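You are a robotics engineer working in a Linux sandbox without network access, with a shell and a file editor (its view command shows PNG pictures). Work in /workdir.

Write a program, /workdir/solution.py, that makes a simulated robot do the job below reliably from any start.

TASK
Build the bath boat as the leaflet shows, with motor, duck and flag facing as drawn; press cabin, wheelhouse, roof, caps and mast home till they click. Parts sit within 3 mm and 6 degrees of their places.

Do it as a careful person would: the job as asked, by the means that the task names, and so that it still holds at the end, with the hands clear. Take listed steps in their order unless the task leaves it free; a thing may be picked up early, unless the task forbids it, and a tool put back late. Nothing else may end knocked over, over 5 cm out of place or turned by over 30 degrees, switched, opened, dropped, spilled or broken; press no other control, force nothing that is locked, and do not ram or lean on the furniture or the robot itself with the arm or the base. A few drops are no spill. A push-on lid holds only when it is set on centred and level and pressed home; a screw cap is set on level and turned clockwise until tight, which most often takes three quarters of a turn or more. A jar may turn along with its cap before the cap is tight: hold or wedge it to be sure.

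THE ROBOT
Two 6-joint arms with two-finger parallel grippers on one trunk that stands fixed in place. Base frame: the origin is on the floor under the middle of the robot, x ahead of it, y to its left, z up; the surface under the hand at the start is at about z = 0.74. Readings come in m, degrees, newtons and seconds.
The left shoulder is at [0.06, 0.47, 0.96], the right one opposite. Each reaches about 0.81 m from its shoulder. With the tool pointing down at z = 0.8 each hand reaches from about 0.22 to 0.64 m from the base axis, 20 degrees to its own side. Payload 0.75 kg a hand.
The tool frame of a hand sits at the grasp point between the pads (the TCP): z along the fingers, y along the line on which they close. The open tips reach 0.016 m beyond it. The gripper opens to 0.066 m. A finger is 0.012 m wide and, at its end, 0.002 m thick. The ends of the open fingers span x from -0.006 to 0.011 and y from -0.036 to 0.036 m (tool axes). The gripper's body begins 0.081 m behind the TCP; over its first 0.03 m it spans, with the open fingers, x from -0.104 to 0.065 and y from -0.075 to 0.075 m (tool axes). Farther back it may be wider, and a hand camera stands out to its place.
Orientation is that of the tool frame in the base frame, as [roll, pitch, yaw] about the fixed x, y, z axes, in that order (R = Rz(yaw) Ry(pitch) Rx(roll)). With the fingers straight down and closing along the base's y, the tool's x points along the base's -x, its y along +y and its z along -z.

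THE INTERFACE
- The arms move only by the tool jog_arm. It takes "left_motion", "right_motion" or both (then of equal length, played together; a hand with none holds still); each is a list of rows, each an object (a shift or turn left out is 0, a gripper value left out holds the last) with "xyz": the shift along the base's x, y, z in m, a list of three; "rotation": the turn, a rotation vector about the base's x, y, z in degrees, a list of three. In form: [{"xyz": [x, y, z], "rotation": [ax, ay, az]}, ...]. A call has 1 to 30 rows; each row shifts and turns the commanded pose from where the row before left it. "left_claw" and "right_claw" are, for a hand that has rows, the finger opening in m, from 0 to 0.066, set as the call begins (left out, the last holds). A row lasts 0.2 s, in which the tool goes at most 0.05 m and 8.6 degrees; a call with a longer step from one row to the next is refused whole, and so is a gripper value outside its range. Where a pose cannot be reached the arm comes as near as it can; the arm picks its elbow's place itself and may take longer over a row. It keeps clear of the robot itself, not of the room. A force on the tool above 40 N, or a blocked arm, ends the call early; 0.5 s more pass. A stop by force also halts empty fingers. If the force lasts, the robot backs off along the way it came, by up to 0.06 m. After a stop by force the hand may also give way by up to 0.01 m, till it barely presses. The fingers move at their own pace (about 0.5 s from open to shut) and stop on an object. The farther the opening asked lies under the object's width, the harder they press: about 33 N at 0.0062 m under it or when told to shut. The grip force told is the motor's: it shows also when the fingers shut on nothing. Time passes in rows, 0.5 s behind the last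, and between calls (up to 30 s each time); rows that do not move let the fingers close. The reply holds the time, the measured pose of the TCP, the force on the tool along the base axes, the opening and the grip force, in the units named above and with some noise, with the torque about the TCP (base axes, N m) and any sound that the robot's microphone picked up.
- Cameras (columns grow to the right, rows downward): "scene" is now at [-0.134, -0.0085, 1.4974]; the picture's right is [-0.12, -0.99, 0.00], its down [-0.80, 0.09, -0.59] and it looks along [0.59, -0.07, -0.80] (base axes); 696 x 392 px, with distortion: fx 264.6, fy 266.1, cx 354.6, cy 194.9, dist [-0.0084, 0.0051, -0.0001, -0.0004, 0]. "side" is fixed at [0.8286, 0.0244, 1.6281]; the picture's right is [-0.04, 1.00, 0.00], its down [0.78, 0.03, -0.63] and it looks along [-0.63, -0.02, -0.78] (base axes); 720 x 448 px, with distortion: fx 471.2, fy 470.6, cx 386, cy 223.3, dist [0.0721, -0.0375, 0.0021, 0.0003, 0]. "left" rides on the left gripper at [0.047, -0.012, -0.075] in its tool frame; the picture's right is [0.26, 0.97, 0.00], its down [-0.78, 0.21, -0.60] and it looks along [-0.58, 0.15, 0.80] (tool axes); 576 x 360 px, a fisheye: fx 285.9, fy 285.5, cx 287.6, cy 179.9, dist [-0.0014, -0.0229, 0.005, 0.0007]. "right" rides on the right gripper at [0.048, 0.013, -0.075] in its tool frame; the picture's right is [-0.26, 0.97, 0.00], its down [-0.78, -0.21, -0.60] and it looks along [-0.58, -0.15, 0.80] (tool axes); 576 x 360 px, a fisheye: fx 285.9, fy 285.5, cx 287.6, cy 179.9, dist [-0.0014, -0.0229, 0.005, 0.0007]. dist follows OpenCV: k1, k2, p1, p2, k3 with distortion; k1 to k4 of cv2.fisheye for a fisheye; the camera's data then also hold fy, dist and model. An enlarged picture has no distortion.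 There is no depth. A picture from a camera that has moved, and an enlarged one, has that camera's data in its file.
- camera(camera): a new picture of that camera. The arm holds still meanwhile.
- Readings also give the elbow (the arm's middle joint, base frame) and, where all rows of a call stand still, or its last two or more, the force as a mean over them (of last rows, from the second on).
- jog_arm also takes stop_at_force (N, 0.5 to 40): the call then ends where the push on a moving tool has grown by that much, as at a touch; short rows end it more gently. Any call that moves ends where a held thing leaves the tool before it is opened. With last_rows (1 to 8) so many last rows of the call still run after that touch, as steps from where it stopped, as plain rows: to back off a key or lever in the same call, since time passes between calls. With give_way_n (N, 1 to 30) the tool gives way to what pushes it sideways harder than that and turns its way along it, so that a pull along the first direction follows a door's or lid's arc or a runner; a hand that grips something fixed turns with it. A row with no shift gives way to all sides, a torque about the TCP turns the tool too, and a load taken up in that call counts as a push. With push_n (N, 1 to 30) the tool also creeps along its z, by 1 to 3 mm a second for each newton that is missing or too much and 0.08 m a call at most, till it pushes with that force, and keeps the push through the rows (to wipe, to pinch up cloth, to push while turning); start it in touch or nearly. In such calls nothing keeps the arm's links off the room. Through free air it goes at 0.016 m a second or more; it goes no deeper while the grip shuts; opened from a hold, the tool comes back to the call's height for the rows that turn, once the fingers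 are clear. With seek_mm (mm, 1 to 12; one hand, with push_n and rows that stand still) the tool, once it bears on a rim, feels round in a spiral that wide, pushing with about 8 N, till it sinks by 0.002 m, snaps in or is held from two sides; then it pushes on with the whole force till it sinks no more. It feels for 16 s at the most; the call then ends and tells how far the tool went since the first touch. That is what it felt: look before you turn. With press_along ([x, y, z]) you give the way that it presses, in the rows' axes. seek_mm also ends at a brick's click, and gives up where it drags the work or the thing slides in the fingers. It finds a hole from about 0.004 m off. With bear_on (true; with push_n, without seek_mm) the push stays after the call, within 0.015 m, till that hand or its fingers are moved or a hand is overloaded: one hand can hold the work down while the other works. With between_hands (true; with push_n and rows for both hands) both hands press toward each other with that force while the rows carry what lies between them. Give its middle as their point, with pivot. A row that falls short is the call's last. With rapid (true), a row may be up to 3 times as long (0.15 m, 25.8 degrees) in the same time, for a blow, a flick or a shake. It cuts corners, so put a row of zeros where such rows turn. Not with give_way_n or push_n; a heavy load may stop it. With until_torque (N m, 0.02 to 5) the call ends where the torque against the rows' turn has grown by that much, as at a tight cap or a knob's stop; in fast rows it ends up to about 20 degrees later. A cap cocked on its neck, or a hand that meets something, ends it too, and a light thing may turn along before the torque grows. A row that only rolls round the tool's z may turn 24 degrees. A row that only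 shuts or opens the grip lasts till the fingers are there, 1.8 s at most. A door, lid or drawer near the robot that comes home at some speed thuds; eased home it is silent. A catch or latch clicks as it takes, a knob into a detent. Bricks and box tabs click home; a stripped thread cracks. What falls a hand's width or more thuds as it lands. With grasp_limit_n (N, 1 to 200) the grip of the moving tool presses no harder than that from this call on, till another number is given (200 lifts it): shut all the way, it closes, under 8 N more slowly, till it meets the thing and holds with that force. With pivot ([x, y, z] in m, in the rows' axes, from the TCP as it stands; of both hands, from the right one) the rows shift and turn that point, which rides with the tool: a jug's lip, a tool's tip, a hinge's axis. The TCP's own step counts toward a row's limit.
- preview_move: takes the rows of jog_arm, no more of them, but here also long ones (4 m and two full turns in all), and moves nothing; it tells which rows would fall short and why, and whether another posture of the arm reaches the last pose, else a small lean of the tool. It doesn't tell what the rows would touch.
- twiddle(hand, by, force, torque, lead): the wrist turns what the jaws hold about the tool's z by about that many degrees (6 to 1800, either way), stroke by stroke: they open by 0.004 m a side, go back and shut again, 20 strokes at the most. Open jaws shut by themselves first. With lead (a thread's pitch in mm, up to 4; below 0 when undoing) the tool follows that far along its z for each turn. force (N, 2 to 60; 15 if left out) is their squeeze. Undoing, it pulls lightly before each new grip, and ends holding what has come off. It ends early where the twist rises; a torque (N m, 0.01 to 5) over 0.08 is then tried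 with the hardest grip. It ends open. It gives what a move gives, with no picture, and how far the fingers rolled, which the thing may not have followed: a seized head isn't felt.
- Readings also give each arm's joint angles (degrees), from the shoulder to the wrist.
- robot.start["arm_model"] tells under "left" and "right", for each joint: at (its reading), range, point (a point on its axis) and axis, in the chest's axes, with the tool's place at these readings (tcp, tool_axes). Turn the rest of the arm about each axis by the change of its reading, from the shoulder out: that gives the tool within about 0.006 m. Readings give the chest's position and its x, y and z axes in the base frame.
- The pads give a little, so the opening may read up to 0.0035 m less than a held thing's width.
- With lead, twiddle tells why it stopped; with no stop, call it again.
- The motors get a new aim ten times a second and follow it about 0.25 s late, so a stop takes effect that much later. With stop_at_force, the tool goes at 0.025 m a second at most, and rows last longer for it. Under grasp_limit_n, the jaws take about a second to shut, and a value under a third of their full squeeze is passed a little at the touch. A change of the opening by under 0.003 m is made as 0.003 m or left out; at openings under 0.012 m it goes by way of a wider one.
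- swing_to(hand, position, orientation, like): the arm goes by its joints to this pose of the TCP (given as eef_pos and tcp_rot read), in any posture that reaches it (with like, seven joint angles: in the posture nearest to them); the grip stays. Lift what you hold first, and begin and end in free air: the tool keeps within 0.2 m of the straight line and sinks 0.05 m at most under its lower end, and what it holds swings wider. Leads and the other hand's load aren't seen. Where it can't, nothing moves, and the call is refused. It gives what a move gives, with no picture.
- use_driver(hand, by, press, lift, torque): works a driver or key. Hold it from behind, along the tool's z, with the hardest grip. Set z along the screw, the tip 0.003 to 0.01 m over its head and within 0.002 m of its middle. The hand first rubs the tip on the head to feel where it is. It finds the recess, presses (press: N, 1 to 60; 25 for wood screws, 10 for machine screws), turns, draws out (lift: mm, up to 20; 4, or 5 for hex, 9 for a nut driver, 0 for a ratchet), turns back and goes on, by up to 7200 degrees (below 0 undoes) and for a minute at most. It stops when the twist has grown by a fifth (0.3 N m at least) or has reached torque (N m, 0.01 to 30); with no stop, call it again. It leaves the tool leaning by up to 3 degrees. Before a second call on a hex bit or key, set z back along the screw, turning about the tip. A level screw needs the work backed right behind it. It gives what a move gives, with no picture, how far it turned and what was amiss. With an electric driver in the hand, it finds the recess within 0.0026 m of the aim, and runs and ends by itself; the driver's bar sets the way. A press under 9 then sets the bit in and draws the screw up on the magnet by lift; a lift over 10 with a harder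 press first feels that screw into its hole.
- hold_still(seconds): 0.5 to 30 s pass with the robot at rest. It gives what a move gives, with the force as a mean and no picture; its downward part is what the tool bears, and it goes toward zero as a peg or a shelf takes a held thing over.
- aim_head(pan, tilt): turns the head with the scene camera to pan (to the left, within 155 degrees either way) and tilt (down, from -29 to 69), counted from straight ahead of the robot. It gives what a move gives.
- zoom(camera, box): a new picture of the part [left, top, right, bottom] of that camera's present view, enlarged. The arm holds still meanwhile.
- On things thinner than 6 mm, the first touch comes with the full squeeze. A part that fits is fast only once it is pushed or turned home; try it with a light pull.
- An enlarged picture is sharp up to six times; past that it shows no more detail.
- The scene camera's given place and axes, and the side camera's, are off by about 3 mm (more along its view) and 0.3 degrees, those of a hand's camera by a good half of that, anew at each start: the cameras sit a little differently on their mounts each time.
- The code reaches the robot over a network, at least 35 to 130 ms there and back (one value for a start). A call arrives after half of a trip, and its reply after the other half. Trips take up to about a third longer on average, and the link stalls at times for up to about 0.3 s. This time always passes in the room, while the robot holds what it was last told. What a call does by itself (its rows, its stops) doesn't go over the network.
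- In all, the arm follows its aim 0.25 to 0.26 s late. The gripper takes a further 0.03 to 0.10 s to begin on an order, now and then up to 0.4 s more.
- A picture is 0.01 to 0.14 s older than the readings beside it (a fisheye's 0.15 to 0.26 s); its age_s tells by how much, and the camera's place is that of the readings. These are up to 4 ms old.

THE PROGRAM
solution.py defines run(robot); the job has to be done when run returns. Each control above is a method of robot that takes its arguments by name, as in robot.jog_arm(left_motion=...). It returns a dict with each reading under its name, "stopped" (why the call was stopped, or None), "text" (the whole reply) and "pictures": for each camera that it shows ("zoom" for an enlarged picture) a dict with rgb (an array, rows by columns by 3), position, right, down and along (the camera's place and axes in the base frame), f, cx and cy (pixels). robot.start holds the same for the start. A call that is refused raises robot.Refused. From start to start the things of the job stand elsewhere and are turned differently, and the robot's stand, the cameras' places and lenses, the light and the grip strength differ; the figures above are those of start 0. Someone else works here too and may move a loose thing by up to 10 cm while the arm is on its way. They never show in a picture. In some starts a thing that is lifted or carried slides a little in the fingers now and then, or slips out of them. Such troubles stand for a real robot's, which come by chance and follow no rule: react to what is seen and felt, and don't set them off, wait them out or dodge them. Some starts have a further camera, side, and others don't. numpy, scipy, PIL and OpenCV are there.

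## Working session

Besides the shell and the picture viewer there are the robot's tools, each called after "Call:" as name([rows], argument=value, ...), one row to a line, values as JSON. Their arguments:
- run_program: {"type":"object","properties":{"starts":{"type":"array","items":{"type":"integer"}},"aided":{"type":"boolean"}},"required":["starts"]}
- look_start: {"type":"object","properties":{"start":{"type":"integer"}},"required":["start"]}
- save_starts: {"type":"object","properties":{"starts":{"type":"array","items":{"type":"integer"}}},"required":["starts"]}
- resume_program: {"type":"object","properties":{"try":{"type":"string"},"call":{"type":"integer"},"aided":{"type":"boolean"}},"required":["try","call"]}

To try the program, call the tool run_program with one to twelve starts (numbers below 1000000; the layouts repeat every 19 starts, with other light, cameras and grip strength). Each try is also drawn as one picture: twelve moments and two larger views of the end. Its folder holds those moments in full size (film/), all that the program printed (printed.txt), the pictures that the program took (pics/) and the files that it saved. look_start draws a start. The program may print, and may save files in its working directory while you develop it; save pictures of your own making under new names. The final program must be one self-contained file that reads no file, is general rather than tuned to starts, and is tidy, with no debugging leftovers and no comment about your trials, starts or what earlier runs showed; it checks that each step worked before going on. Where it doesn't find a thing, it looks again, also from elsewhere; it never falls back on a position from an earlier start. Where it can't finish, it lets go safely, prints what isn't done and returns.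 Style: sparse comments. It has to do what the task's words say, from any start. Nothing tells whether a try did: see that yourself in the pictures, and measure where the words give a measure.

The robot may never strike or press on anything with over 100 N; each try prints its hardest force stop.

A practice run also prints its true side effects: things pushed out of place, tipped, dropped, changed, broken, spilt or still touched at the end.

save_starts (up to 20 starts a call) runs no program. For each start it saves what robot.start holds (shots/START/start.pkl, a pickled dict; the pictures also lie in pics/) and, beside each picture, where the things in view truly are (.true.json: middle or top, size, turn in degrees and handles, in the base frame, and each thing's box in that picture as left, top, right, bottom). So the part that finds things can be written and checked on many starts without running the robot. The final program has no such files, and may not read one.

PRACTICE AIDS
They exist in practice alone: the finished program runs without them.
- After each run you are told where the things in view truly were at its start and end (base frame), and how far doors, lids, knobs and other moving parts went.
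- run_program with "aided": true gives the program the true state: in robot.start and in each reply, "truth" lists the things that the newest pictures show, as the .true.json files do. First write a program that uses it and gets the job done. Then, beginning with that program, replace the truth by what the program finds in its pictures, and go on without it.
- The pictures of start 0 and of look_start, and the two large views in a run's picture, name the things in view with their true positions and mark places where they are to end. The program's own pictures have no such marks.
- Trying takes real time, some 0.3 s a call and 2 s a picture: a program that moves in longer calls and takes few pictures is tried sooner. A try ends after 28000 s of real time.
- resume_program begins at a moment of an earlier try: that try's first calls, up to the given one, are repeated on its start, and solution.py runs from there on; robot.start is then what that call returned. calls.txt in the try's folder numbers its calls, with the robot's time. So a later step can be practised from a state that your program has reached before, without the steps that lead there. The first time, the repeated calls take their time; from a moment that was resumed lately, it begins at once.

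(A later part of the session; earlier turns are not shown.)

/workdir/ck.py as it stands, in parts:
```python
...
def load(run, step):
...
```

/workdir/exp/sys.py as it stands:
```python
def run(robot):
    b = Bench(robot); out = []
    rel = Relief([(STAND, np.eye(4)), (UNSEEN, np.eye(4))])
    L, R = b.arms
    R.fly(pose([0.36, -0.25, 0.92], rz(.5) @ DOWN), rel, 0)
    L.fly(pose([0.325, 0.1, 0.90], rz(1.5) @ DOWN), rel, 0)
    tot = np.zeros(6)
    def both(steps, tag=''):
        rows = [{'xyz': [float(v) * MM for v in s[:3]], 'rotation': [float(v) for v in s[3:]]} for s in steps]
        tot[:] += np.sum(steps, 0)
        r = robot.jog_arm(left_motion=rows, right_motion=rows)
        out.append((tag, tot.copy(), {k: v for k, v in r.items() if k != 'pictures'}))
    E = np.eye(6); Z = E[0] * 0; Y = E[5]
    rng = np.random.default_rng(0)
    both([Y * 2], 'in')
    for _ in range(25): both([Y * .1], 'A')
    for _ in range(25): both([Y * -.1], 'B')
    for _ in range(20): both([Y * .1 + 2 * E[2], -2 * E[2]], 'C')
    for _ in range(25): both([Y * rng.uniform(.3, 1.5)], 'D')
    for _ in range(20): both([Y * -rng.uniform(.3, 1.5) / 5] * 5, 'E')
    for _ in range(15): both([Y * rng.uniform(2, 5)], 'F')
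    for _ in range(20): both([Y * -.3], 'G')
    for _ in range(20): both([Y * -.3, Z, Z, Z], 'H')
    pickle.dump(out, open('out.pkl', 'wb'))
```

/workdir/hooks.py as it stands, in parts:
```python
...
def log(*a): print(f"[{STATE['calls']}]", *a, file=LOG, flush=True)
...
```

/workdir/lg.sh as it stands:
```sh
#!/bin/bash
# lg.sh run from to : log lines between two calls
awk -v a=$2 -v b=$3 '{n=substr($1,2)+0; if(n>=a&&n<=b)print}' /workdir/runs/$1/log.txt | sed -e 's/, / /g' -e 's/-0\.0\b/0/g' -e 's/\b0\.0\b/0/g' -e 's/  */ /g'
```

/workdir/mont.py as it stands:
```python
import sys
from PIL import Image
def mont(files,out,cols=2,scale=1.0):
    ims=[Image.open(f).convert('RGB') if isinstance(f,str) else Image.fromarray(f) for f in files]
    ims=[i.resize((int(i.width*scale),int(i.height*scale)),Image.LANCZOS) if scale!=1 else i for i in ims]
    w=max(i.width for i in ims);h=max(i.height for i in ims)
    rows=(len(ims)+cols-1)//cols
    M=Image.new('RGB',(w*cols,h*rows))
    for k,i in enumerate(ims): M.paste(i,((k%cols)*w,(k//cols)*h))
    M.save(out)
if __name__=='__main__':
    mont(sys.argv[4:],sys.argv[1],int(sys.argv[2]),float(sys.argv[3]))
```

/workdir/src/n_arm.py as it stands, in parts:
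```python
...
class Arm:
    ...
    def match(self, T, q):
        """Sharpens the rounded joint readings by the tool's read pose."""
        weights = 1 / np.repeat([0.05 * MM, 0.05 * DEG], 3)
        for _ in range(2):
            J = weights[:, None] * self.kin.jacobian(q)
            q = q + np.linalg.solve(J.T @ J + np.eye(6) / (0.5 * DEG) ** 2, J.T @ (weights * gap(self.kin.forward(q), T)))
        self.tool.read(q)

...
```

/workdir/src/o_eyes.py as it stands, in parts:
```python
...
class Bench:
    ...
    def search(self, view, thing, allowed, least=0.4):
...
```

```bash
cd /workdir; ./lg.sh 017_start3 414 528 | grep -v " go \|miss\|fit .* ok" | cut -c1-190 | head -80
```

```text
[414] fit hull BAD e0.06 p-3.3 n189 m5 [-0.8 -1.3 1.0] [0.1 0 -0.5]
[414] fit cabin BAD e0.05 p-3.0 n275 m1 [-0.8 -0.2 0] [0 0 0.1]
[414] fit deck BAD e0.04 p1.5 n300 m8 [1.2 1.8 -1.1] [1.5 0.1 0.2]
[414] fit hull BAD e0.38 p-1.3 n127 m5 [-6.9 14.7 0.5] [0.1 -0.1 1.6]
[414] find_again hull False
[414] SITS deck True [-0.2 0 0] [0 0 0]
[414] STEP 5 duck call 414
[430] search hull False [0.3 0 0.763] tilt 0
[433] l grip 66.0 -> 66.0 F [2 -2 3] 0
[433] LOOK 73 l []
[434] search hull False [0.3 0 0.763] tilt 0
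[436] l grip 66.0 -> 66.0 F [-13 5 -1] 0.2
[436] LOOK 74 l []
[437] search hull False [0.3 0 0.763] tilt 0
[439] l grip 66.0 -> 66.0 F [10 0 -1] 0
[439] LOOK 75 l []
[440] search hull False [0.3 0 0.763] tilt 0
[443] l grip 66.0 -> 66.0 F [-7 3 -1] 0
[443] LOOK 76 l []
[444] search hull False [0.3 0 0.763] tilt 0
[446] l grip 66.0 -> 66.0 F [-1 3 2] 0
[446] LOOK 77 l []
[447] search hull False [0.3 0 0.763] tilt 0
[452] r grip 66.0 -> 66.0 F [0 1 4] 0.1
[452] LOOK 78 r []
[453] search hull False [0.3 0 0.763] tilt 0
[455] r grip 66.0 -> 66.0 F [-15 -7 -2] 0
[455] LOOK 79 r []
[456] search hull False [0.3 0 0.763] tilt 0
[459] r grip 66.0 -> 66.0 F [11 1 -2] 0.1
[459] LOOK 80 r []
[460] search hull False [0.3 0 0.763] tilt 0
[463] r grip 66.0 -> 66.0 F [9 5 -3] 0.1
[463] LOOK 81 r []
[464] search hull False [0.3 0 0.763] tilt 0
[467] r grip 66.0 -> 66.0 F [2 2 4] 0
[467] LOOK 82 r []
[468] search hull False [0.3 0 0.763] tilt 0
[468] PLAN duck left final True cost 0.8 lean 0->0 w17 goal [0.299 -0.01 0.81] t 0
[468] PICK duck
[472] LOOK 83 l ['duck']
[473] = duck at [0.4003 0.2692 0.7617] yaw -79.4 tilt 0.2 sd [0.2 0.3 0.5] [0.4 0.4 1.5] true [0.398 0.267 0.761] -80.0 0
[473] PLAN duck left final True cost 0.8 lean 0->0 w17 goal [0.294 -0.008 0.81] t 0
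[473] PICK duck
[476] LOOK 84 l ['duck']
[477] = duck at [0.4002 0.2692 0.7617] yaw -79.3 tilt 0.2 sd [0.2 0.3 0.4] [0.3 0.3 1.1] true [0.398 0.267 0.761] -80.0 0
[479] l grip 26.6 -> 27.0 F [2 -1 4] 0
[480] LOOK 85 l ['duck']
[481] = duck at [0.4002 0.2692 0.7618] yaw -79.4 tilt 0.2 sd [0.2 0.2 0.4] [0.3 0.3 1.0] true [0.398 0.267 0.761] -80.0 0
[487] l grip 0 -> 16.1 F [0 0 4] 28.8
[489] PUT duck
[492] LOOK 86 l ['duck' 'hull' 'deck']
[493] = hull at [0.2934 0.0139 0.7629] yaw -89.2 tilt 0.1 sd [0.3 0.3 0.4] [0.1 0.1 0.2] true [0.293 0.013 0.763] -89.0 0
[493] = deck at [0.2928 0.0232 0.8077] yaw -90.9 tilt 0.8 sd [0.3 0.3 0.5] [0.5 0.6 0.3] true [0.292 0.021 0.807] -91.0 0
[493] = duck at [0.2958 -0.0132 0.8602] yaw -89.4 tilt 1.1 sd [0.2 0.4 0.6] [0.6 0.6 1.3] true [0.295 -0.016 0.858] -90.0 0
[493] in hand [-1.9 0.4 -1.1] [-0.6 -1.3 -0.1]
[495] LOOK 87 l ['duck' 'hull' 'deck']
[496] = hull at [0.2934 0.0139 0.7629] yaw -89.2 tilt 0.1 sd [0.2 0.2 0.3] [0.1 0.1 0.1] true [0.293 0.013 0.763] -89.0 0
[496] = deck at [0.2929 0.023 0.8077] yaw -90.9 tilt 1.0 sd [0.2 0.2 0.4] [0.4 0.4 0.2] true [0.292 0.021 0.807] -91.0 0
[496] = duck at [0.2918 -0.0112 0.8486] yaw -90.7 tilt 1.1 sd [0.2 0.3 0.5] [0.5 0.5 1.5] true [0.291 -0.014 0.846] -91.0 2
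[496] in hand [-1.8 0.4 -1.2] [-0.5 -1.3 -0.2]
[498] LOOK 88 l ['duck' 'hull' 'deck']
[499] = hull at [0.2934 0.0138 0.7629] yaw -89.2 tilt 0.1 sd [0.2 0.2 0.3] [0.1 0.1 0.1] true [0.293 0.013 0.763] -89.0 0
[499] = deck at [0.2928 0.023 0.8077] yaw -90.8 tilt 0.9 sd [0.2 0.2 0.3] [0.3 0.4 0.2] true [0.292 0.021 0.807] -91.0 0
[499] = duck at [0.2925 -0.0068 0.8342] yaw -90.7 tilt 2.0 sd [0.2 0.3 0.5] [0.5 0.5 1.6] true [0.292 -0.01 0.832] -91.0 2
[499] in hand [-1.8 0.3 -1.2] [-0.2 -1.2 -0.3]
[499] ENGAGE entry 8.5
[506] shake 0.0015 [-6.0 13.0 6.0] h 9.6 ([1.8 -1.4 9.6] [0.2 0.5 0.3]) 
[508] shake 0.003 [-5.0 9.0 1.0] h 2.9 ([-1.0 -1.0 2.9] [0 0.5 0.6]) 
[508] ENGAGED aside [0. 0. 0.]
[510] press 8 [-3.2 6.8 8.1] h 1.9 ([-1.9 -1.7 1.9] [0 0.2 -0.1]) w16.1 
[511] press 12 [6.7 -13.2 14.7] h 1.6 ([-1.9 -1.5 1.6] [0.3 0.2 -0.1]) w16.1 
[512] press 16 [4.2 -10.0 17.4] h 1.5 ([-1.7 -1.5 1.5] [0.4 0.3 -0.1]) w16.1 
[513] press 20 [-1.9 3.1 15.6] h 1.5 ([-1.8 -1.4 1.5] [0.2 0.2 -0.1]) w16.1 
[514] press 24 [2.9 -5.3 22.2] h 1.1 ([-1.9 -1.2 1.1] [0.2 0.2 -0.1]) w16.1 
[515] press 3 [-4.3 9.3 5.0] h 1.4 ([-2.1 -1.2 1.4] [0 0.1 -0.1]) w16.1 
[515] RELEASE at 1.4
[516] l grip 26.6 -> 26.8 F [-5 11 3] 0.1
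[519] l grip 66.0 -> 66.0 F [0 0 -6] 0
[519] PUT done snapped False
```

```bash
cd /workdir; ./lg.sh 017_start3 519 528 | grep -v " go \|miss" | cut -c1-190 | head -30; python mont.py /tmp/m.png 3 0.55 runs/017_start3/look072.jpg runs/017_start3/look089.jpg runs/017_start3/look090.jpg runs/017_start0/look084.jpg runs/017_start0/look085.jpg runs/017_start0/look086.jpg
```

```text
[519] l grip 66.0 -> 66.0 F [0 0 -6] 0
[519] PUT done snapped False
[519] LOOK 89 l ['duck' 'hull' 'deck']
[520] fit hull BAD e0.25 p1.6 n134 m20 [-4.1 1.2 -1.1] [0.2 0.2 -0.4]
[520] fit cap ok e0.56 p1.5 n214 m1 [-0.1 -0.3 0.4] [0 0 0]
[520] fit deck BAD e0.23 p2.0 n300 m15 [-3.0 1.1 -0.7] [0.4 -0.2 1.0]
[520] fit duck ok e0.55 p2.0 n300 m3 [-0.1 0.8 1.9] [-0.2 -0.2 -0.2]
[520] fit duck ok e0.52 p2.1 n300 m0 [0 0.1 0.1] [-0.1 0 1.1]
[520] fit hull ok e0.47 p2.0 n132 m0 [0 0 -0.1] [0 0 0]
[520] find_again hull True
[520] = hull at [0.288 0.0168 0.7628] yaw -88.5 tilt 0 sd [0.3 0.3 0.4] [0.2 0.2 0.2] true [0.287 0.016 0.763] -88.0 0
[520] = duck at [0.2885 -0.0048 0.8269] yaw -28.3 tilt 1.1 sd [0.6 0.7 1.0] [0.7 0.6 1.9] true [0.289 -0.012 0.824] -89.0 0
[520] SITS duck False [-1.5 0.8 3.3] [0.6 -1.4 61.8]
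[520] PLAN duck left final True cost 1.1 lean 1->1 w17 goal [0.287 -0.005 0.81] t 0
[520] PICK duck
[523] LOOK 90 l ['duck']
[524] fit hull ok e0.43 p2.1 n147 m1 [0.1 -0.1 -0.6] [0.1 0 0.1]
[524] fit funnel ok e0.48 p0.3 n255 m1 [1.3 -1.5 -1.9] [-0.1 0 0]
[524] fit duck BAD e0.09 p0 n300 m1 [-0.2 0.6 1.1] [0.3 0 -0.4]
[524] TROUBLE the duck is not where it was
[524] PLAN duck left final True cost 1.1 lean 1->1 w17 goal [0.287 -0.005 0.81] t 0
[524] PICK duck
[527] LOOK 91 l ['duck']
[528] fit hull ok e0.42 p2.1 n143 m1 [0.2 -0.3 -0.1] [0 0 0.1]
[528] fit funnel ok e0.49 p0.4 n260 m1 [1.2 -1.4 -1.3] [0 0 0]
[528] fit duck BAD e0.09 p0 n300 m0 [0.1 0.4 0.4] [0.1 -0.1 0.5]
[528] TROUBLE the duck is not where it was
[528] PLAN duck left final True cost 1.1 lean 1->1 w17 goal [0.287 -0.005 0.81] t 0
[528] PICK duck
```

View /tmp/m.png

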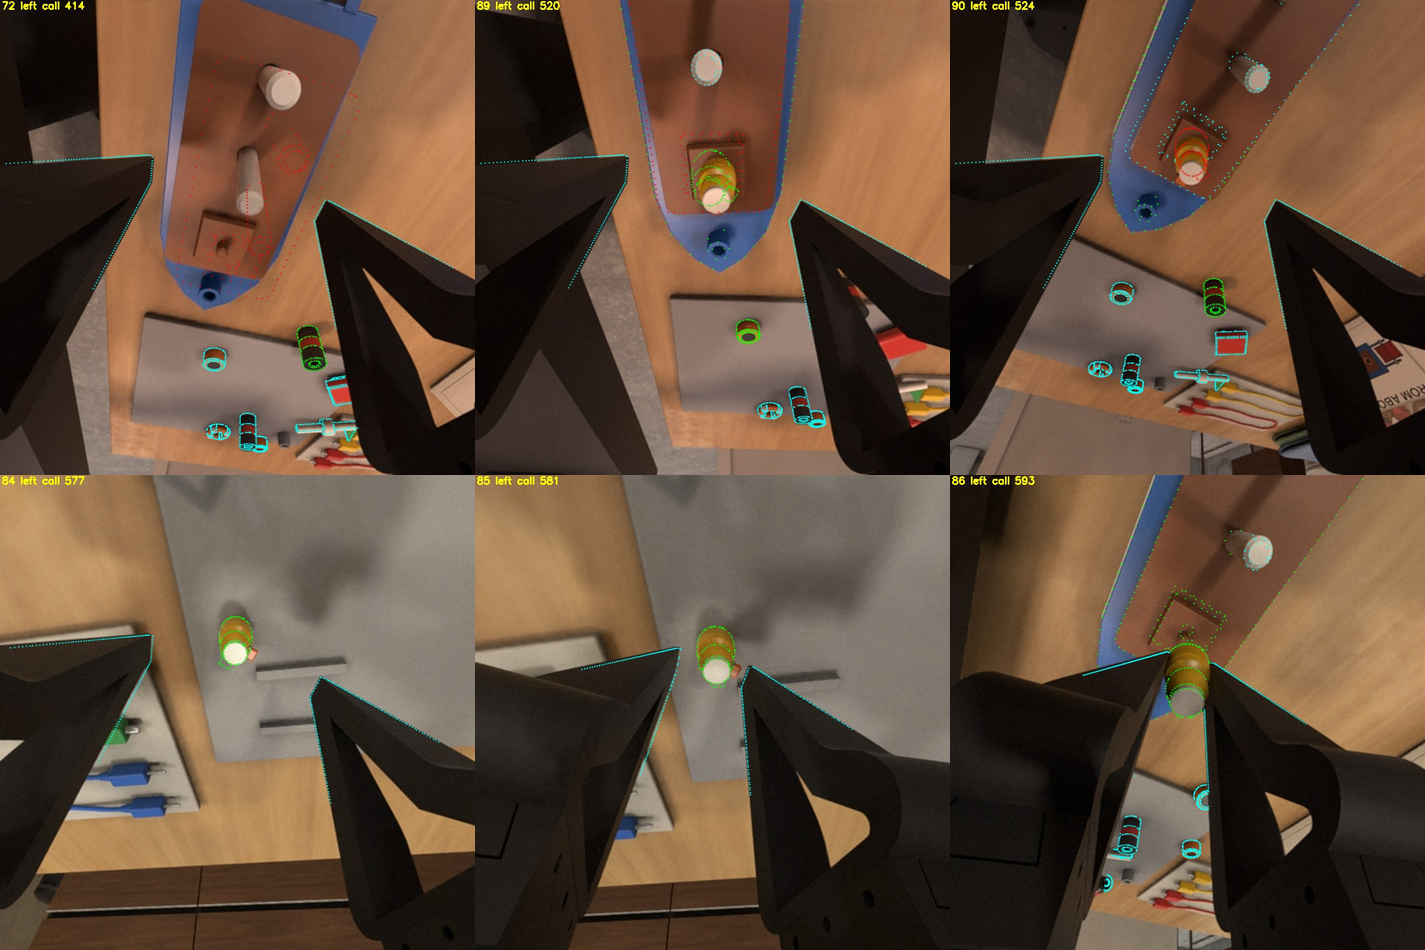

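```bash
cd /workdir; ./lg.sh 017_start3 394 414 | grep -v "fit .* ok" | cut -c1-150 | head -60; ./lg.sh 017_start3 500 519 | grep -v "fit .* ok\|press\|shake" | cut -c1-150 | head -30
```

```text
[394] l go p[0.3009 0.0034 0.8831] off [-0.5 -1.3 1.8] [-0.3 -0.1 0.3] F [-3 6 1] w57.2 q ++-0++
[394] miss [0.5 1.5 -1.9] [-0.8 -0.4 -0.3] h 68.9
[394] LOOK 70 l ['deck' 'hull' 'cabin']
[395] = deck at [0.3003 0.007 0.8773] yaw -90.5 tilt 0.7 sd [0.2 0.2 0.3] [0.2 0.4 0.2] true [0.3 0.004 0.875] -90.0 1
[395] in hand [-2.6 0.6 0] [-1.0 -0.8 -0.1]
[396] l go p[0.3016 0.0033 0.8779] off [0.7 -2.4 1.4] [-0.4 -0.2 -0.1] F [1 -2 4] w57.2 q ++-+-+
[396] miss [-0.8 2.6 -1.5] [-0.9 -0.2 0.1] h 63.5
[397] l go p[0.2989 0.0085 0.8677] off [-1.6 2.2 -4.0] [0.4 0.3 0] F [2 -6 7] w57.2 q ++++--
[397] miss [1.7 -2.2 4.6] [-1.7 -0.8 0.1] h 53.4
[397] LOOK 71 l ['deck' 'hull' 'cabin']
[398] = deck at [0.2983 0.0122 0.8618] yaw -90.8 tilt 1.8 sd [0.2 0.2 0.3] [0.2 0.4 0.2] true [0.298 0.009 0.86] -91.0 2
[398] in hand [-2.6 0.6 0] [-0.9 -0.8 -0.1]
[398] ENGAGE entry 53.0
[399] l go p[0.2998 0.0075 0.8683] off [-0.4 0.5 -1.2] [0.6 0.2 -0.1] F [-3 6 1] w57.2 q ++-+--
[399] miss [0.4 -0.6 1.5] [-1.5 -0.6 0.1] h 54.0
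[400] l go p[0.3001 0.007 0.8683] off [-0.1 0 0] [-0.1 0 -0.1] F [-3 5 1] w57.2 q ++-+--
[400] miss [0.1 0 0.5] [-1.3 -0.5 0.1] h 54.0
[401] l go p[0.3005 0.0064 0.8686] off [0.3 -0.6 0.3] [0 -0.1 -0.1] F [-7 12 -1] w57.2 q ++-+--
[401] miss [-0.4 0.6 0.2] [-1.3 -0.4 0.1] h 54.3
[402] l go p[0.3003 0.0071 0.8667] off [0.1 0.2 -1.9] [-0.2 -0.1 0] F [4 -7 2] w57.2 q ++-++-
[402] miss [-0.2 0 2.1] [-1.3 -0.4 0.1] h 52.4
[403] l go p[0.3003 0.0069 0.8659] off [0 -0.1 3.0] [-0.3 -0.1 -0.1] F [-3 6 3] w57.2 T q ++-+--
[403] miss [-0.1 0.2 -3.1] [-1.2 -0.4 0.1] h 51.6
[404] l go p[0.2999 0.007 0.8619] off [-0.5 0.4 -0.5] [0.2 0.1 -0.1] F [-6 11 1] w57.2 T q ++-+--
[404] miss [0.5 -0.3 0.4] [-1.5 -0.6 0.1] h 47.6
[404] ENGAGED aside [0. 0. 0.]
[405] l go p[0.2978 0.0116 0.8469] off [-2.0 4.4 -3.0] [0.9 0.5 0] F [2 -3 3] w57.2 T q ++-+--
[405] miss [2.1 -4.5 3.0] [-1.5 -0.6 0.1] h 32.5
[406] l go p[0.2952 0.0156 0.831] off [-2.5 3.8 -3.8] [0.8 0.5 -0.1] F [1 -4 3] w57.2 T q ++0+--
[406] miss [2.6 -3.9 3.9] [-1.2 -0.6 0.2] h 16.7
[407] l go p[0.2931 0.0194 0.8165] off [-1.9 3.4 -2.6] [0.7 0.5 -0.1] F [2 -3 3] w57.2 T q 0+0+--
[407] miss [2.1 -3.7 2.6] [-0.7 -0.5 0.2] h 2.1
[408] l go p[0.2928 0.0202 0.8152] off [-0.4 0.9 0.9] [0 0.1 -0.2] F [2 -4 4] w57.2 T q 0+-+--
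[408] miss [0.3 -0.8 -0.9] [-0.7 -0.6 0.2] h 0.9
[409] l go p[0.2928 0.0202 0.8151] off [-0.1 0.1 0.8] [0 0 -0.2] F [-3 5 3] w57.2 T q 0+-+--
[409] miss [0 0 -0.8] [-0.7 -0.6 0.2] h 0.8
[409] RELEASE at 0.8
[410] l grip 66.0 -> 66.0 F [-4 6 2] 0
[411] l go p[0.2909 0.0235 0.8176] off [-1.9 3.4 -4.0] [0.6 0.3 0.1] F [-5 10 0] w66.0 q 0+-++-
[411] miss [1.9 -3.5 5.3] [-1.3 -0.7 -0.1] 
[412] l go p[0.292 0.0204 0.8418] off [-1.2 0.2 -3.3] [0.7 0.5 0] F [0 0 -6] w66.0 q 0--+0-
[412] miss [1.3 -0.3 3.2] [-0.8 -0.4 0] 
[413] l grip 66.0 -> 66.0 F [0 0 -6] 0.1
[413] PUT done snapped False
[413] LOOK 72 l ['deck' 'hull' 'cabin']
[414] fit hull BAD e0.06 p-3.3 n189 m5 [-0.8 -1.3 1.0] [0.1 0 -0.5]
[414] fit cabin BAD e0.05 p-3.0 n275 m1 [-0.8 -0.2 0] [0 0 0.1]
[414] fit deck BAD e0.04 p1.5 n300 m8 [1.2 1.8 -1.1] [1.5 0.1 0.2]
[414] fit hull BAD e0.38 p-1.3 n127 m5 [-6.9 14.7 0.5] [0.1 -0.1 1.6]
[414] find_again hull False
[414] SITS deck True [-0.2 0 0] [0 0 0]
[414] STEP 5 duck call 414
[500] l go p[0.2933 -0.012 0.8378] off [1.2 -1.7 -0.5] [0 -0.1 -0.1] F [1 -2 4] w16.1 q 0+---+
[500] miss [-1.3 1.7 0.8] [-0.5 -0.5 0] h 10.2
[501] l go p[0.2926 -0.0103 0.8376] off [0.4 0.1 -0.2] [-0.1 0 0.1] F [-1 2 1] w16.1 q -+--++
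[501] miss [-0.4 0 0] [-0.8 -0.8 -0.1] h 10.0
[502] l go p[0.2925 -0.0102 0.8376] off [0.2 0.2 0] [0.1 0 0] F [-1 3 0] w16.1 q -+--++
[502] miss [-0.3 -0.1 0] [-0.9 -0.9 -0.1] h 10.0
[503] l go p[0.2924 -0.0092 0.8385] off [0.3 1.2 0.9] [0.2 0.4 0.1] F [-6 13 0] w16.1 q -+0+0-
[503] miss [-0.3 -1.2 -1.0] [-1.3 -0.8 -0.1] h 11.0
[504] l go p[0.2931 -0.0103 0.8375] off [1.1 -0.1 6.2] [-0.6 -0.3 0] F [5 -8 13] w16.1 T q -+0+0-
[504] miss [-1.3 0.3 -5.9] [0 0 0] h 9.9
[505] l go p[0.294 -0.0119 0.8372] off [0.9 -1.4 6.1] [-0.6 -0.6 0] F [5 -8 14] w16.1 T q 0+0-00
[505] miss [-1.0 1.7 -6.1] [0.4 0.5 0] h 9.6
[507] l go p[0.2942 -0.0124 0.8371] off [0.5 -1.1 6.0] [-0.4 -0.6 -0.2] F [1 -2 11] w16.1 T q ++0---
[507] miss [-0.7 1.1 -6.0] [0.6 0.7 0.2] h 9.5
[508] ENGAGED aside [0. 0. 0.]
[509] l go p[0.2897 -0.0112 0.8296] off [-1.3 -0.2 2.0] [0.1 -0.1 -0.4] F [-5 9 3] w16.1 T q ++--0-
[509] miss [1.2 0.1 -2.0] [-0.1 0.1 0.4] h 2.0
[515] RELEASE at 1.4
[516] l grip 26.6 -> 26.8 F [-5 11 3] 0.1
[517] l go p[0.2894 -0.0113 0.8321] off [-0.2 0.2 -1.9] [-0.1 0 -0.1] F [-6 12 -1] w27.0 q ++--+0
[517] miss [0.2 -0.1 3.0] [-0.4 -0.3 0.1] 
[518] l go p[0.2888 -0.0099 0.8531] off [-1.3 1.5 -4.0] [0.7 0.3 -0.1] F [0 0 -6] w27.0 q +---+0
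[518] miss [1.3 -1.6 3.9] [-0.7 -0.4 0.1] 
[519] l grip 66.0 -> 66.0 F [0 0 -6] 0
[519] PUT done snapped False
[519] LOOK 89 l ['duck' 'hull' 'deck']
```

```bash
cd /workdir; cat > hullmove.py <<'E'
import sys,re,pickle,glob,numpy as np
for run in sys.argv[1:]:
    last={}; out=[]
    steps=[(int(m[1]),m[2]) for l in open(f'runs/{run}/log.txt') for m in [re.match(r'\[(\d+)\] STEP \d+ (\w+)',l)] if m]
    for f in sorted(glob.glob(f'runs/{run}/look*.pkl')):
        d=pickle.load(open(f,'rb'))
        for u in d['truth'] or []:
            if u['name']=='toy boat hull':
                p=np.array([*u['centre'][:2],u['yaw']/1000])*1000
                if 'p' in last and (np.abs(p-last['p'])>[1.5,1.5,1.5]).any():
                    st=[n for c,n in steps if c<d['call']]
                    out.append(f"{d['call']}{st[-1] if st else ''}{np.round(p-last['p']).astype(int).tolist()}".replace(' ',''))
                last['p']=p
    print(run,' '.join(out))
E
python hullmove.py 017_start0 017_start3 017_start7 017_start12
```

```text
017_start0 76[-144,4,-186] 79[0,-3,-1] 89[0,4,0] 92[-2,-3,0] 147motor[-4,2,0] 252paddle[0,2,0] 340cabin[5,-1,2] 369cabin[0,-4,0] 397cabin[1,-4,0] 447cabin[2,-5,0] 476cabin[-3,4,1] 573deck[-3,7,0]
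017_start3 74[-170,-58,15] 78[-2,4,-1] 85[1,-3,0] 89[-3,5,0] 101[1,-4,0] 104[1,4,0] 222ballast[-2,5,0] 372cabin[2,-5,0] 414deck[-7,15,2] 520duck[-6,3,1] 572wheelhouse[0,8,0] 605wheelhouse[5,-8,-1] 690funnel[-2,-11,1] 725funnel[2,-2,0] 740funnel[-1,-4,0] 782cap[0,-4,0] 828cap[0,-2,0]
017_start7 74[-69,-31,25] 77[-3,5,0] 84[2,1,0] 191motor[-2,-1,1] 252ballast[-3,7,0] 289paddle[2,-3,1] 336cabin[-2,2,-1] 383cabin[1,-2,0] 467deck[2,-7,0] 582wheelhouse[-4,6,0] 615wheelhouse[1,-2,0] 666roof[2,5,-1] 718funnel[-3,-4,3] 769funnel[2,8,-4] 808cap[-2,-1,1]
017_start12 80[-160,-29,-176] 83[-4,3,0] 94[3,-3,0] 97[-2,4,0] 145motor[3,-3,0] 208ballast[-1,7,0] 231paddle[-4,2,-2] 250paddle[2,-8,0] 345cabin[3,-4,0] 392deck[-3,-6,0] 430duck[0,2,0] 483wheelhouse[-3,6,0] 504wheelhouse[0,2,0] 590funnel[-4,-9,3] 641funnel[-5,4,-1] 682cap[-1,-4,1]
```

```bash
cd /workdir; ./lg.sh 017_start0 305 340 | grep -v "fit .* ok\| go \|TEXT" | cut -c1-150 | head -52; echo; ./lg.sh 017_start3 845 872 | grep -v "fit .* ok\| go \|TEXT" | cut -c1-150 | head -44
```

```text
[305] miss [0.8 2.1 -3.3] [0.3 0 0.1] h 31.8
[306] miss [1.4 -0.5 -0.2] [0.3 0 0.1] h 21.7
[306] LOOK 53 l ['cabin' 'hull' 'hull']
[307] = cabin at [0.2782 -0.0022 0.831] yaw -89.2 tilt 0.2 sd [0.2 0.2 0.3] [0.2 0.2 0.2] true [0.28 -0.005 0.83] -89.0 0
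[307] in hand [0.5 -0.2 -0.6] [-0.5 -0.4 0]
[308] miss [0.7 -1.2 -1.9] [0 -0.2 0.1] h 18.4
[309] miss [0.2 -1.9 2.4] [-0.3 -0.1 -0.1] h 10.1
[309] LOOK 54 l ['cabin' 'hull' 'hull']
[310] = cabin at [0.2791 -0.0004 0.8192] yaw -88.9 tilt 0.4 sd [0.2 0.2 0.3] [0.2 0.2 0.2] true [0.281 -0.003 0.818] -89.0 1
[310] in hand [0.5 -0.2 -0.6] [-0.5 -0.4 0]
[310] ENGAGE entry 7.5
[311] miss [-0.5 -0.7 0.4] [0 0.1 0] h 9.6
[312] miss [-0.7 -0.2 -0.5] [0 0.1 0] h 9.5
[313] miss [-0.1 0.6 -0.5] [0.1 -0.2 -0.1] h 9.5
[314] miss [-0.4 0.6 -0.5] [0.1 -0.2 0.1] h 9.5
[315] miss [-1.0 1.7 -5.2] [0.4 0 -0.1] h 8.2
[316] miss [-1.2 0.8 -5.7] [0.7 0.2 -0.6] h 8.2
[317] shake 0.0015 [-2.0 1.0 7.0] h 6.8 ([1.8 -2.1 6.8] [0.4 -0.1 -0.5]) 
[318] miss [-0.5 0.7 -4.2] [0.6 0 -0.4] h 6.7
[319] shake 0.003 [3.0 -8.0 7.0] h 4.5 ([2.2 -1.9 4.5] [0.4 -0.3 -0.3]) 
[319] ENGAGED aside [0. 0. 0.]
[320] miss [-0.6 1.0 -4.5] [0.6 0 -0.4] h 4.5
[321] shake 0.002 [-6.0 12.0 5.0] h 4.6 ([3.1 -3.3 4.6] [0.6 -0.3 -0.7]) 
[322] miss [-0.3 0.6 -4.5] [0.7 -0.2 -0.4] h 4.5
[323] shake 0.002 [-5.0 11.0 5.0] h 4.5 ([4.2 -3.9 4.5] [0.7 -0.3 -0.4]) 
[324] miss [-0.5 0.3 -4.3] [0.6 0 -0.2] h 4.3
[325] shake 0.002 [2.0 -6.0 8.0] h 4.4 ([4.7 -3.7 4.4] [0.5 -0.2 -0.8]) 
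[326] press 10 [-3.3 4.8 6.5] h 4.4 ([4.8 -3.8 4.4] [0.6 -0.2 -0.8]) w54.8 
[327] press 16 [1.9 -5.6 16.6] h 4.4 ([4.8 -3.7 4.4] [0.5 -0.1 -0.7]) w54.8 
[328] press 21 [1.8 -3.0 21.8] h 4.5 ([4.8 -3.6 4.5] [0.6 -0.1 -0.7]) w54.8 
[329] press 26 [-0.4 2.8 23.7] h 4.5 ([4.8 -3.6 4.5] [0.6 -0.1 -0.7]) w54.8 
[330] press 30 [3.0 -7.2 33.1] h 4.5 ([4.9 -3.6 4.5] [0.6 -0.1 -0.7]) w54.8 
[331] press 33 [1.9 -2.9 31.5] h 4.5 ([4.8 -3.5 4.5] [0.6 -0.1 -0.7]) w54.8 
[332] press 35 [5.6 -10.6 35.4] h 3.9 ([4.9 -3.5 3.9] [0.7 0 -0.7]) w54.8 
[333] press 35 [-2.3 3.9 32.4] h 3.9 ([4.9 -3.5 3.9] [0.7 0 -0.7]) w54.8 
[334] press 3 [-4.2 8.9 4.1] h 3.7 ([5.1 -4.9 3.7] [0.4 -0.1 -0.6]) w54.8 
[335] miss [-0.9 0.9 0.9] [-0.4 -0.2 0.1] h 8.9
[336] miss [-2.2 1.8 2.9] [-0.6 -0.4 -0.1] h 23.4
[336] PLAN cabin left final True cost 1.5 lean 1->1 w56 goal [0.28 0 0.77] hold t 571.5
[336] PUT cabin
[339] LOOK 55 l ['cabin' 'hull' 'hull']
[340] = cabin at [0.2808 -0.0076 0.8538] yaw -88.6 tilt 1.1 sd [0.2 0.2 0.3] [0.2 0.2 0.2] true [0.283 -0.011 0.855] -89.0 4
[340] in hand [0.6 -0.4 0.2] [-0.9 1.0 -0.5]

[845] LOOK 139 r ['life ring' 'hull' 'hull']
[846] = hull at [0.2932 -0.0077 0.7628] yaw -89.6 tilt 0.7 sd [0.4 0.4 0.4] [0.1 0.1 0.2] true [0.291 -0.006 0.763] -89.0 0
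[846] = life ring at [0.2935 -0.0955 0.8208] yaw 105.4 tilt 1.2 sd [0.2 0.3 0.6] [0.7 0.7 0.5] true [0.292 -0.093 0.818] 17.0 1
[846] in hand [-0.4 0.4 -2.1] [0.2 -1.8 -0.2]
[847] miss [-0.5 -0.2 -1.6] [-0.7 0.2 -0.1] h 38.6
[848] miss [-0.7 1.0 1.2] [-0.1 0 -0.2] h 28.8
[848] LOOK 140 r ['life ring' 'hull' 'hull']
[849] = hull at [0.2932 -0.0077 0.7627] yaw -89.6 tilt 0.7 sd [0.3 0.3 0.4] [0.1 0.1 0.2] true [0.291 -0.006 0.763] -89.0 0
[849] = life ring at [0.2945 -0.0972 0.8036] yaw 105.5 tilt 0.5 sd [0.2 0.3 0.5] [0.6 0.7 0.5] true [0.293 -0.094 0.8] 17.0 1
[849] in hand [-0.2 0.4 -2.4] [0.7 -1.7 -0.1]
[850] miss [0.7 1.2 -1.5] [0 0 0.2] h 26.5
[851] miss [0.5 0.7 1.5] [0.5 -0.2 0.2] h 19.5
[851] LOOK 141 r ['life ring' 'hull' 'hull']
[852] = hull at [0.2932 -0.0077 0.7627] yaw -89.6 tilt 0.7 sd [0.3 0.3 0.3] [0.1 0.1 0.1] true [0.291 -0.006 0.763] -89.0 0
[852] = life ring at [0.2927 -0.0985 0.7941] yaw 105.4 tilt 1.6 sd [0.2 0.3 0.5] [0.6 0.7 0.5] true [0.291 -0.095 0.79] 17.0 2
[852] in hand [-0.1 0.6 -2.7] [-0.1 -1.9 -0.3]
[852] ENGAGE entry 16.0
[853] miss [-1.2 -1.5 -0.8] [0.1 -0.4 0.2] h 19.3
[854] miss [-0.8 -0.5 -1.9] [0.5 -0.2 -0.1] h 19.4
[855] miss [-0.2 0.1 -0.5] [0.6 -0.2 0] h 18.0
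[856] miss [1.6 0.5 0.6] [1.2 -0.5 0] h 10.9
[856] ENGAGED aside [0. 0. 0.]
[857] miss [0 0.3 -2.3] [1.2 -0.6 0] h 5.3
[858] miss [-0.5 -0.8 -5.2] [1.0 -0.4 0.1] h 5.2
[859] shake 0.002 [1.0 -1.0 10.0] h 4.7 ([-0.7 0.5 4.7] [0.8 -0.4 0]) 
[860] miss [0 -0.8 -4.5] [0.7 -0.3 0] h 4.5
[861] shake 0.002 [2.0 2.0 13.0] h 4.4 ([-0.6 1.6 4.4] [0.8 -0.3 0.2]) 
[862] miss [-0.6 -0.4 -4.2] [0.6 -0.2 0] h 4.2
[863] shake 0.002 [1.0 2.0 14.0] h 4.2 ([0.1 2.2 4.2] [0.6 -0.2 -0.2]) 
[864] press 8 [-0.6 -0.5 8.0] h 4.2 ([0 2.2 4.2] [0.5 -0.2 -0.2]) w35.1 
[865] press 12 [2.7 3.1 10.9] h 4.2 ([0 2.2 4.2] [0.5 -0.2 -0.2]) w35.1 
[866] press 16 [1.0 0.7 16.3] h 4.2 ([0 2.2 4.2] [0.5 -0.2 -0.2]) w35.1 
[867] press 20 [3.4 5.6 20.9] h 4.1 ([0.2 2.3 4.1] [0.5 -0.1 -0.2]) w35.1 
[868] press 24 [-1.3 -2.7 20.9] h 4.1 ([0.2 2.3 4.1] [0.5 -0.1 -0.2]) w35.1 
[869] press 3 [-2.3 -4.5 3.8] h 4.2 ([0.1 2.4 4.2] [0.5 -0.2 -0.2]) w35.1 
[870] miss [1.3 2.1 4.0] [1.0 -0.6 0] h 6.3
[871] miss [0.8 1.5 5.6] [0.9 -0.4 0.1] h 17.1
[872] miss [-0.3 -0.8 2.0] [0 0.1 0] h 33.2
[872] TROUBLE no way to take the life ring to its place
[872] TROUBLE no way to take the life ring to its place
[872] TROUBLE no way to take the life ring to its place
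[872] TROUBLE no way to take the life ring to its place
[872] TROUBLE no way to take the life ring to its place
[872] TROUBLE no way to take the life ring to its place
```

```bash
cd /workdir; python mont.py /tmp/m.png 3 0.55 runs/017_start0/look054.jpg runs/017_start0/look055.jpg runs/017_start3/look141.jpg; ./lg.sh 017_start0 339 340 | cut -c1-150; ./lg.sh 017_start3 828 846 | grep -v " go \|TEXT\|miss" | cut -c1-150
```

```text
[339] l go p[0.2819 -0.0095 0.8382] off [0.1 -1.1 7.8] [-0.5 0 0] F [1 -3 4] w54.8 q [-65 44 64 2 73 24]
[339] LOOK 55 l ['cabin' 'hull' 'hull']
[340] fit roof ok e0.59 p2.0 n300 m0 [0 -0.7 -0.4] [-0.1 0 0]
[340] fit cabin ok e0.40 p0.5 n300 m2 [-0.1 -0.3 -0.7] [0.7 0 -0.1]
[340] = cabin at [0.2808 -0.0076 0.8538] yaw -88.6 tilt 1.1 sd [0.2 0.2 0.3] [0.2 0.2 0.2] true [0.283 -0.011 0.855] -89.0 4
[340] in hand [0.6 -0.4 0.2] [-0.9 1.0 -0.5]
[828] fit hull ok e0.42 p1.6 n246 m6 [-0.3 -1.3 -0.6] [-0.2 -0.3 -0.2]
[828] fit cap ok e0.57 p0.8 n300 m7 [-1.7 0 0.5] [-0.1 -0.7 0]
[828] = hull at [0.292 -0.0074 0.7628] yaw -89.7 tilt 0.7 sd [0.3 0.3 0.4] [0.1 0.1 0.2] true [0.291 -0.006 0.763] -89.0 0
[828] = cap at [0.2917 0.011 0.8473] yaw 15.4 tilt 0.1 sd [0.2 0.3 0.6] [0.6 0.7 0.2] true [0.291 0.012 0.847] -76.0 0
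[828] SITS cap True [0.1 -0.9 0] [0.5 -0.1 0]
[828] STEP 12 life ring call 828
[828] PLAN life ring right final True cost 2.6 lean 0->1 w36 goal [0.293 -0.097 0.769] t 0
[828] PICK life ring
[830] LOOK 137 r ['life ring']
[831] fit mast ok e0.51 p0.7 n300 m2 [0.2 1.0 0.9] [-0.5 -0.3 0.2]
[831] fit life ring ok e0.61 p2.0 n300 m12 [-1.5 0.1 4.2] [0.1 -0.4 -0.1]
[831] = life ring at [0.3673 -0.396 0.7533] yaw 20.8 tilt 0.3 sd [0.3 0.2 0.4] [0.3 0.3 0.3] true [0.365 -0.395 0.753] -68.0 0
[833] r grip 45.7 -> 45.8 F [-1 0 4] 0
[834] LOOK 138 r ['life ring']
[835] fit mast ok e0.49 p0.7 n300 m1 [-0.3 0 -0.3] [-0.3 -0.1 0.1]
[835] fit life ring ok e0.60 p1.8 n300 m7 [-1.2 0.1 2.8] [0.1 -0.3 0]
[835] = life ring at [0.3672 -0.3959 0.7534] yaw 20.8 tilt 0.1 sd [0.2 0.2 0.4] [0.3 0.3 0.2] true [0.365 -0.395 0.753] -68.0 0
[840] r grip 0 -> 35.1 F [0 -1 4] 29.6
[842] PUT life ring
[845] LOOK 139 r ['life ring' 'hull' 'hull']
[846] fit hull ok e0.40 p1.4 n293 m5 [0.3 0.4 -0.6] [0.3 -0.2 0]
[846] fit life ring ok e0.58 p0.8 n300 m2 [-0.1 -0.8 1.5] [0 -0.1 -0.1]
[846] = hull at [0.2932 -0.0077 0.7628] yaw -89.6 tilt 0.7 sd [0.4 0.4 0.4] [0.1 0.1 0.2] true [0.291 -0.006 0.763] -89.0 0
[846] = life ring at [0.2935 -0.0955 0.8208] yaw 105.4 tilt 1.2 sd [0.2 0.3 0.6] [0.7 0.7 0.5] true [0.292 -0.093 0.818] 17.0 1
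[846] in hand [-0.4 0.4 -2.1] [0.2 -1.8 -0.2]
```

View /tmp/m.png

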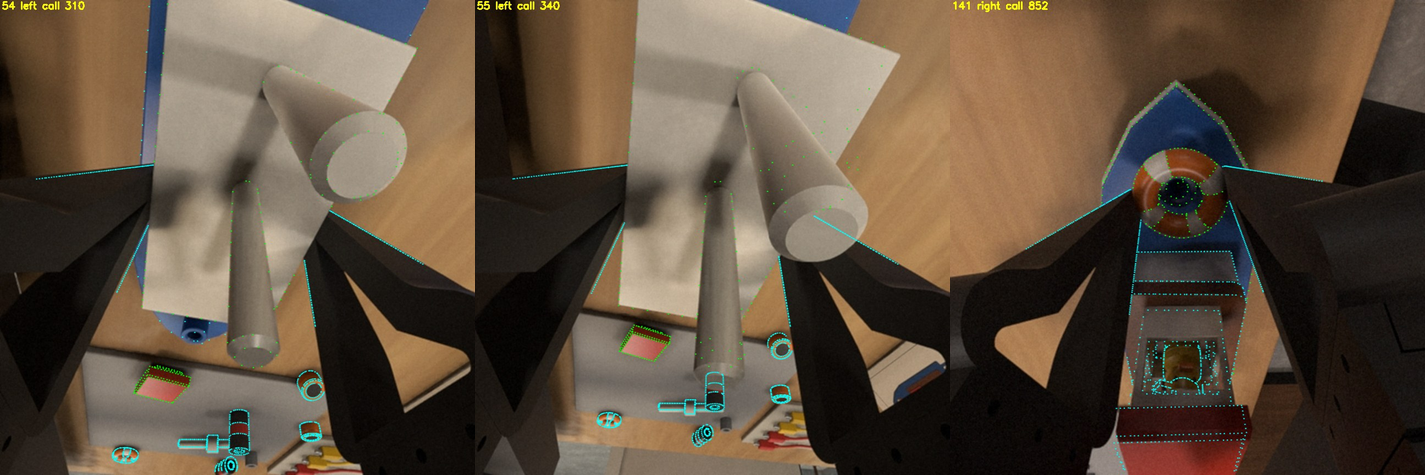

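```bash
cd /workdir; cat > bias.py <<'E'
import sys,re,collections,numpy as np
D=collections.defaultdict(list); H=collections.defaultdict(list)
for run in sys.argv[1:]:
    focus=None; held=False
    for l in open(f'runs/{run}/log.txt'):
        if re.search(r'\] PICK',l): held=False
        if re.search(r'\] PUT ',l): held=True
        m=re.search(r"LOOK \d+ . \['([\w ]+)'",l)
        if m: focus=m[1]
        m=re.search(r'fit (\w[\w ]*?) +ok .*?e(\S+) p(\S+) .*?\[(.*?)\]',l)
        if m and m[1]==focus and not held: D[m[1]].append([float(x) for x in m[4].split(',')]+[float(m[2]),float(m[3])])
        m=re.search(r'in hand \[(.*?)\] \[(.*?)\]',l)
        if m: H[focus].append([float(x) for x in (m[1]+','+m[2]).split(',')])
np.set_printoptions(precision=1,suppress=True,linewidth=200)
for k,v in D.items():
    v=np.array(v); h=np.array(H[k]); print(f'{k:13} n{len(v):3} dz {np.median(v[:,2]):5.1f} sd {v[:,2].std():.1f} e{np.median(v[:,3]):.2f} min {v[:,3].min():.2f} p{np.median(v[:,4]):.1f} | in hand', np.median(h,0), h.std(0))
E
python bias.py 016_start0 016_start3 016_start7 017_start0 017_start3 017_start7 017_start12; ./lg.sh 017_start7 1335 1380 | grep -v " go \|TEXT\|miss" | cut -c1-150 | tail -42
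```

```text
hull          n 14 dz   0.1 sd 0.5 e0.55 min 0.48 p2.1 | in hand [-0.5  0.   0.4  0.1 -0.7  0.1] [4.2 1.1 2.1 1.1 5.6 0.2]
motor         n 33 dz   0.2 sd 0.4 e0.59 min 0.45 p2.1 | in hand [-0.3 -0.1 -0.2  0.4 -0.5  0.2] [1.1 0.3 1.  0.6 0.6 0.2]
ballast       n 14 dz   0.2 sd 0.6 e0.53 min 0.34 p1.0 | in hand [ 0.2  0.   0.   0.  -0.2 -0.1] [0.9 0.2 0.5 0.2 0.2 0.2]
paddle wheel  n 22 dz  -0.4 sd 0.4 e0.60 min 0.52 p1.9 | in hand [ 0.8  0.1 -0.2  0.4  0.  -0.1] [0.9 0.3 2.  1.3 1.  0.4]
cabin         n 86 dz   0.1 sd 0.2 e0.74 min 0.45 p0.8 | in hand [-0.1  0.4 -0.2 -0.1 -0.2  0. ] [2.  0.4 1.7 0.5 0.8 0.3]
deck          n 13 dz   0.0 sd 0.2 e0.58 min 0.50 p2.2 | in hand [ 0.   0.2 -0.5  0.3 -0.1  0.2] [1.4 0.8 0.5 0.8 0.4 0.5]
duck          n 12 dz   0.9 sd 0.6 e0.47 min 0.34 p1.3 | in hand [-1.4  0.2 -1.2 -0.5  0.2 -0.2] [2.1 0.3 0.3 0.4 0.8 7.9]
wheelhouse    n 10 dz  -0.1 sd 0.4 e0.57 min 0.48 p0.8 | in hand [-1.1  0.   0.1  0.  -0.4  0. ] [0.8 0.3 0.7 0.3 0.6 0.2]
roof          n  6 dz   0.1 sd 0.6 e0.55 min 0.46 p2.3 | in hand [-0.9 -0.2 -0.1  0.6 -1.2  0.1] [0.4 0.2 0.6 0.6 0.4 0.2]
funnel        n 15 dz   0.0 sd 0.7 e0.57 min 0.46 p1.9 | in hand [-0.8  0.  -0.3 -0.3 -0.3  0.2] [0.5 0.3 1.1 1.1 0.7 0.2]
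cap           n  8 dz  -0.1 sd 0.7 e0.60 min 0.58 p1.8 | in hand [ 0.  -0.1 -0.5  0.2  0.1  0.1] [0.7 0.1 0.4 0.6 0.4 0.1]
life ring     n  4 dz   2.6 sd 1.3 e0.60 min 0.60 p1.6 | in hand [-0.1  0.6 -0.9  0.2 -1.1  0.2] [0.2 0.1 1.5 0.3 0.9 0.3]
mast          n  6 dz   0.2 sd 0.3 e0.59 min 0.45 p0.9 | in hand [-0.2  0.1  0.5  0.4  0.3 -0.2] [1.2 0.2 1.6 0.5 1.  0.3]
[1343] r grip 27.0 -> 27.0 F [-11 -4 3] 0
[1344] LOOK 225 r ['mast']
[1345] fit hull ok e0.37 p0.8 n163 m5 [1.4 -0.5 -0.1] [0 0.2 0]
[1345] fit mast ok e0.49 p1.0 n300 m6 [-0.5 -0.1 -0.4] [1.0 -1.4 -0.1]
[1345] = mast at [0.3823 -0.2193 0.7545] yaw 47.9 tilt 90.0 sd [0.3 0.3 0.3] [0.3 0.4 0.2] true [0.382 -0.218 0.754] 48.0 90
[1351] r grip 0 -> 15.5 F [1 -1 5] 33.1
[1353] PUT mast
[1356] LOOK 226 r ['mast' 'hull' 'hull']
[1357] fit hull ok e0.42 p1.6 n254 m0 [-0.1 -0.1 0.3] [-0.1 0 0]
[1357] fit mast ok e0.44 p1.1 n300 m0 [0 0 -0.1] [0 0 0]
[1357] = hull at [0.2969 0.0073 0.7627] yaw -59.5 tilt 0.3 sd [0.4 0.4 0.5] [0.1 0.1 0.1] true [0.296 0.009 0.763] -60.0 0
[1357] = mast at [0.346 -0.055 0.8621] yaw -89.5 tilt 0.7 sd [0.3 0.2 0.5] [0.3 0.3 0.4] true [0.345 -0.053 0.862] -89.0 1
[1357] in hand [-0.1 0.1 0.4] [0.4 0.3 -0.3]
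[1359] LOOK 227 r ['mast' 'hull' 'hull']
[1360] fit hull ok e0.44 p1.8 n197 m1 [0.1 0 0] [-0.2 -0.1 0]
[1360] fit mast ok e0.47 p1.2 n300 m0 [0 0 -0.1] [0 0 -0.2]
[1360] = hull at [0.2969 0.0072 0.7627] yaw -59.5 tilt 0.3 sd [0.3 0.3 0.4] [0.1 0.1 0.1] true [0.296 0.009 0.763] -60.0 0
[1360] = mast at [0.3427 -0.0589 0.8432] yaw -88.9 tilt 1.2 sd [0.3 0.2 0.4] [0.3 0.3 0.4] true [0.342 -0.057 0.843] -88.0 1
[1360] in hand [-0.2 0.2 0.5] [0.3 0.3 -0.2]
[1362] LOOK 228 r ['mast' 'hull' 'hull']
[1363] fit hull ok e0.38 p1.7 n185 m1 [0.1 -0.1 0.2] [-0.1 -0.1 0]
[1363] fit mast ok e0.45 p1.2 n300 m0 [0 0 -0.3] [0 -0.1 -0.2]
[1363] = hull at [0.297 0.0072 0.7627] yaw -59.5 tilt 0.3 sd [0.3 0.2 0.4] [0.1 0.1 0.1] true [0.296 0.009 0.763] -60.0 0
[1363] = mast at [0.342 -0.0604 0.8363] yaw -88.8 tilt 1.5 sd [0.3 0.2 0.4] [0.3 0.3 0.4] true [0.341 -0.059 0.837] -88.0 2
[1363] in hand [-0.3 0.1 0.5] [0.1 0.2 -0.1]
[1363] ENGAGE entry 16.0
[1368] ENGAGED aside [0. 0. 0.]
[1370] RELEASE at 0.6
[1371] r grip 27.0 -> 26.5 F [-12 -9 3] 0.1
[1374] r grip 66.0 -> 65.5 F [-17 -12 2] 0.1
[1374] PUT done snapped False
[1374] LOOK 229 r ['mast' 'hull']
[1375] fit hull ok e0.31 p1.2 n239 m2 [-0.6 -0.9 0] [-0.1 0.1 -0.2]
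[1375] fit mast ok e0.52 p1.3 n300 m0 [-0.3 -0.1 0] [0 -0.1 0.2]
[1375] = hull at [0.2959 0.0064 0.7628] yaw -59.9 tilt 0.3 sd [0.4 0.3 0.4] [0.1 0.1 0.2] true [0.295 0.009 0.763] -60.0 0
[1375] = mast at [0.3395 -0.0618 0.8164] yaw -86.8 tilt 0.9 sd [0.3 0.2 0.5] [0.3 0.4 0.5] true [0.339 -0.06 0.817] -86.0 0
[1375] PLAN mast right final True cost 0 lean 1->0 w17 goal [0.341 -0.071 0.77] t 0
[1375] PICK mast
[1378] LOOK 230 r ['mast']
[1379] fit mast BAD e0.31 p-0.6 n300 m10 [1.1 1.7 0.6] [0.2 0.2 0.8]
[1379] find_again hull False
[1379] TROUBLE the mast is not where it was
```

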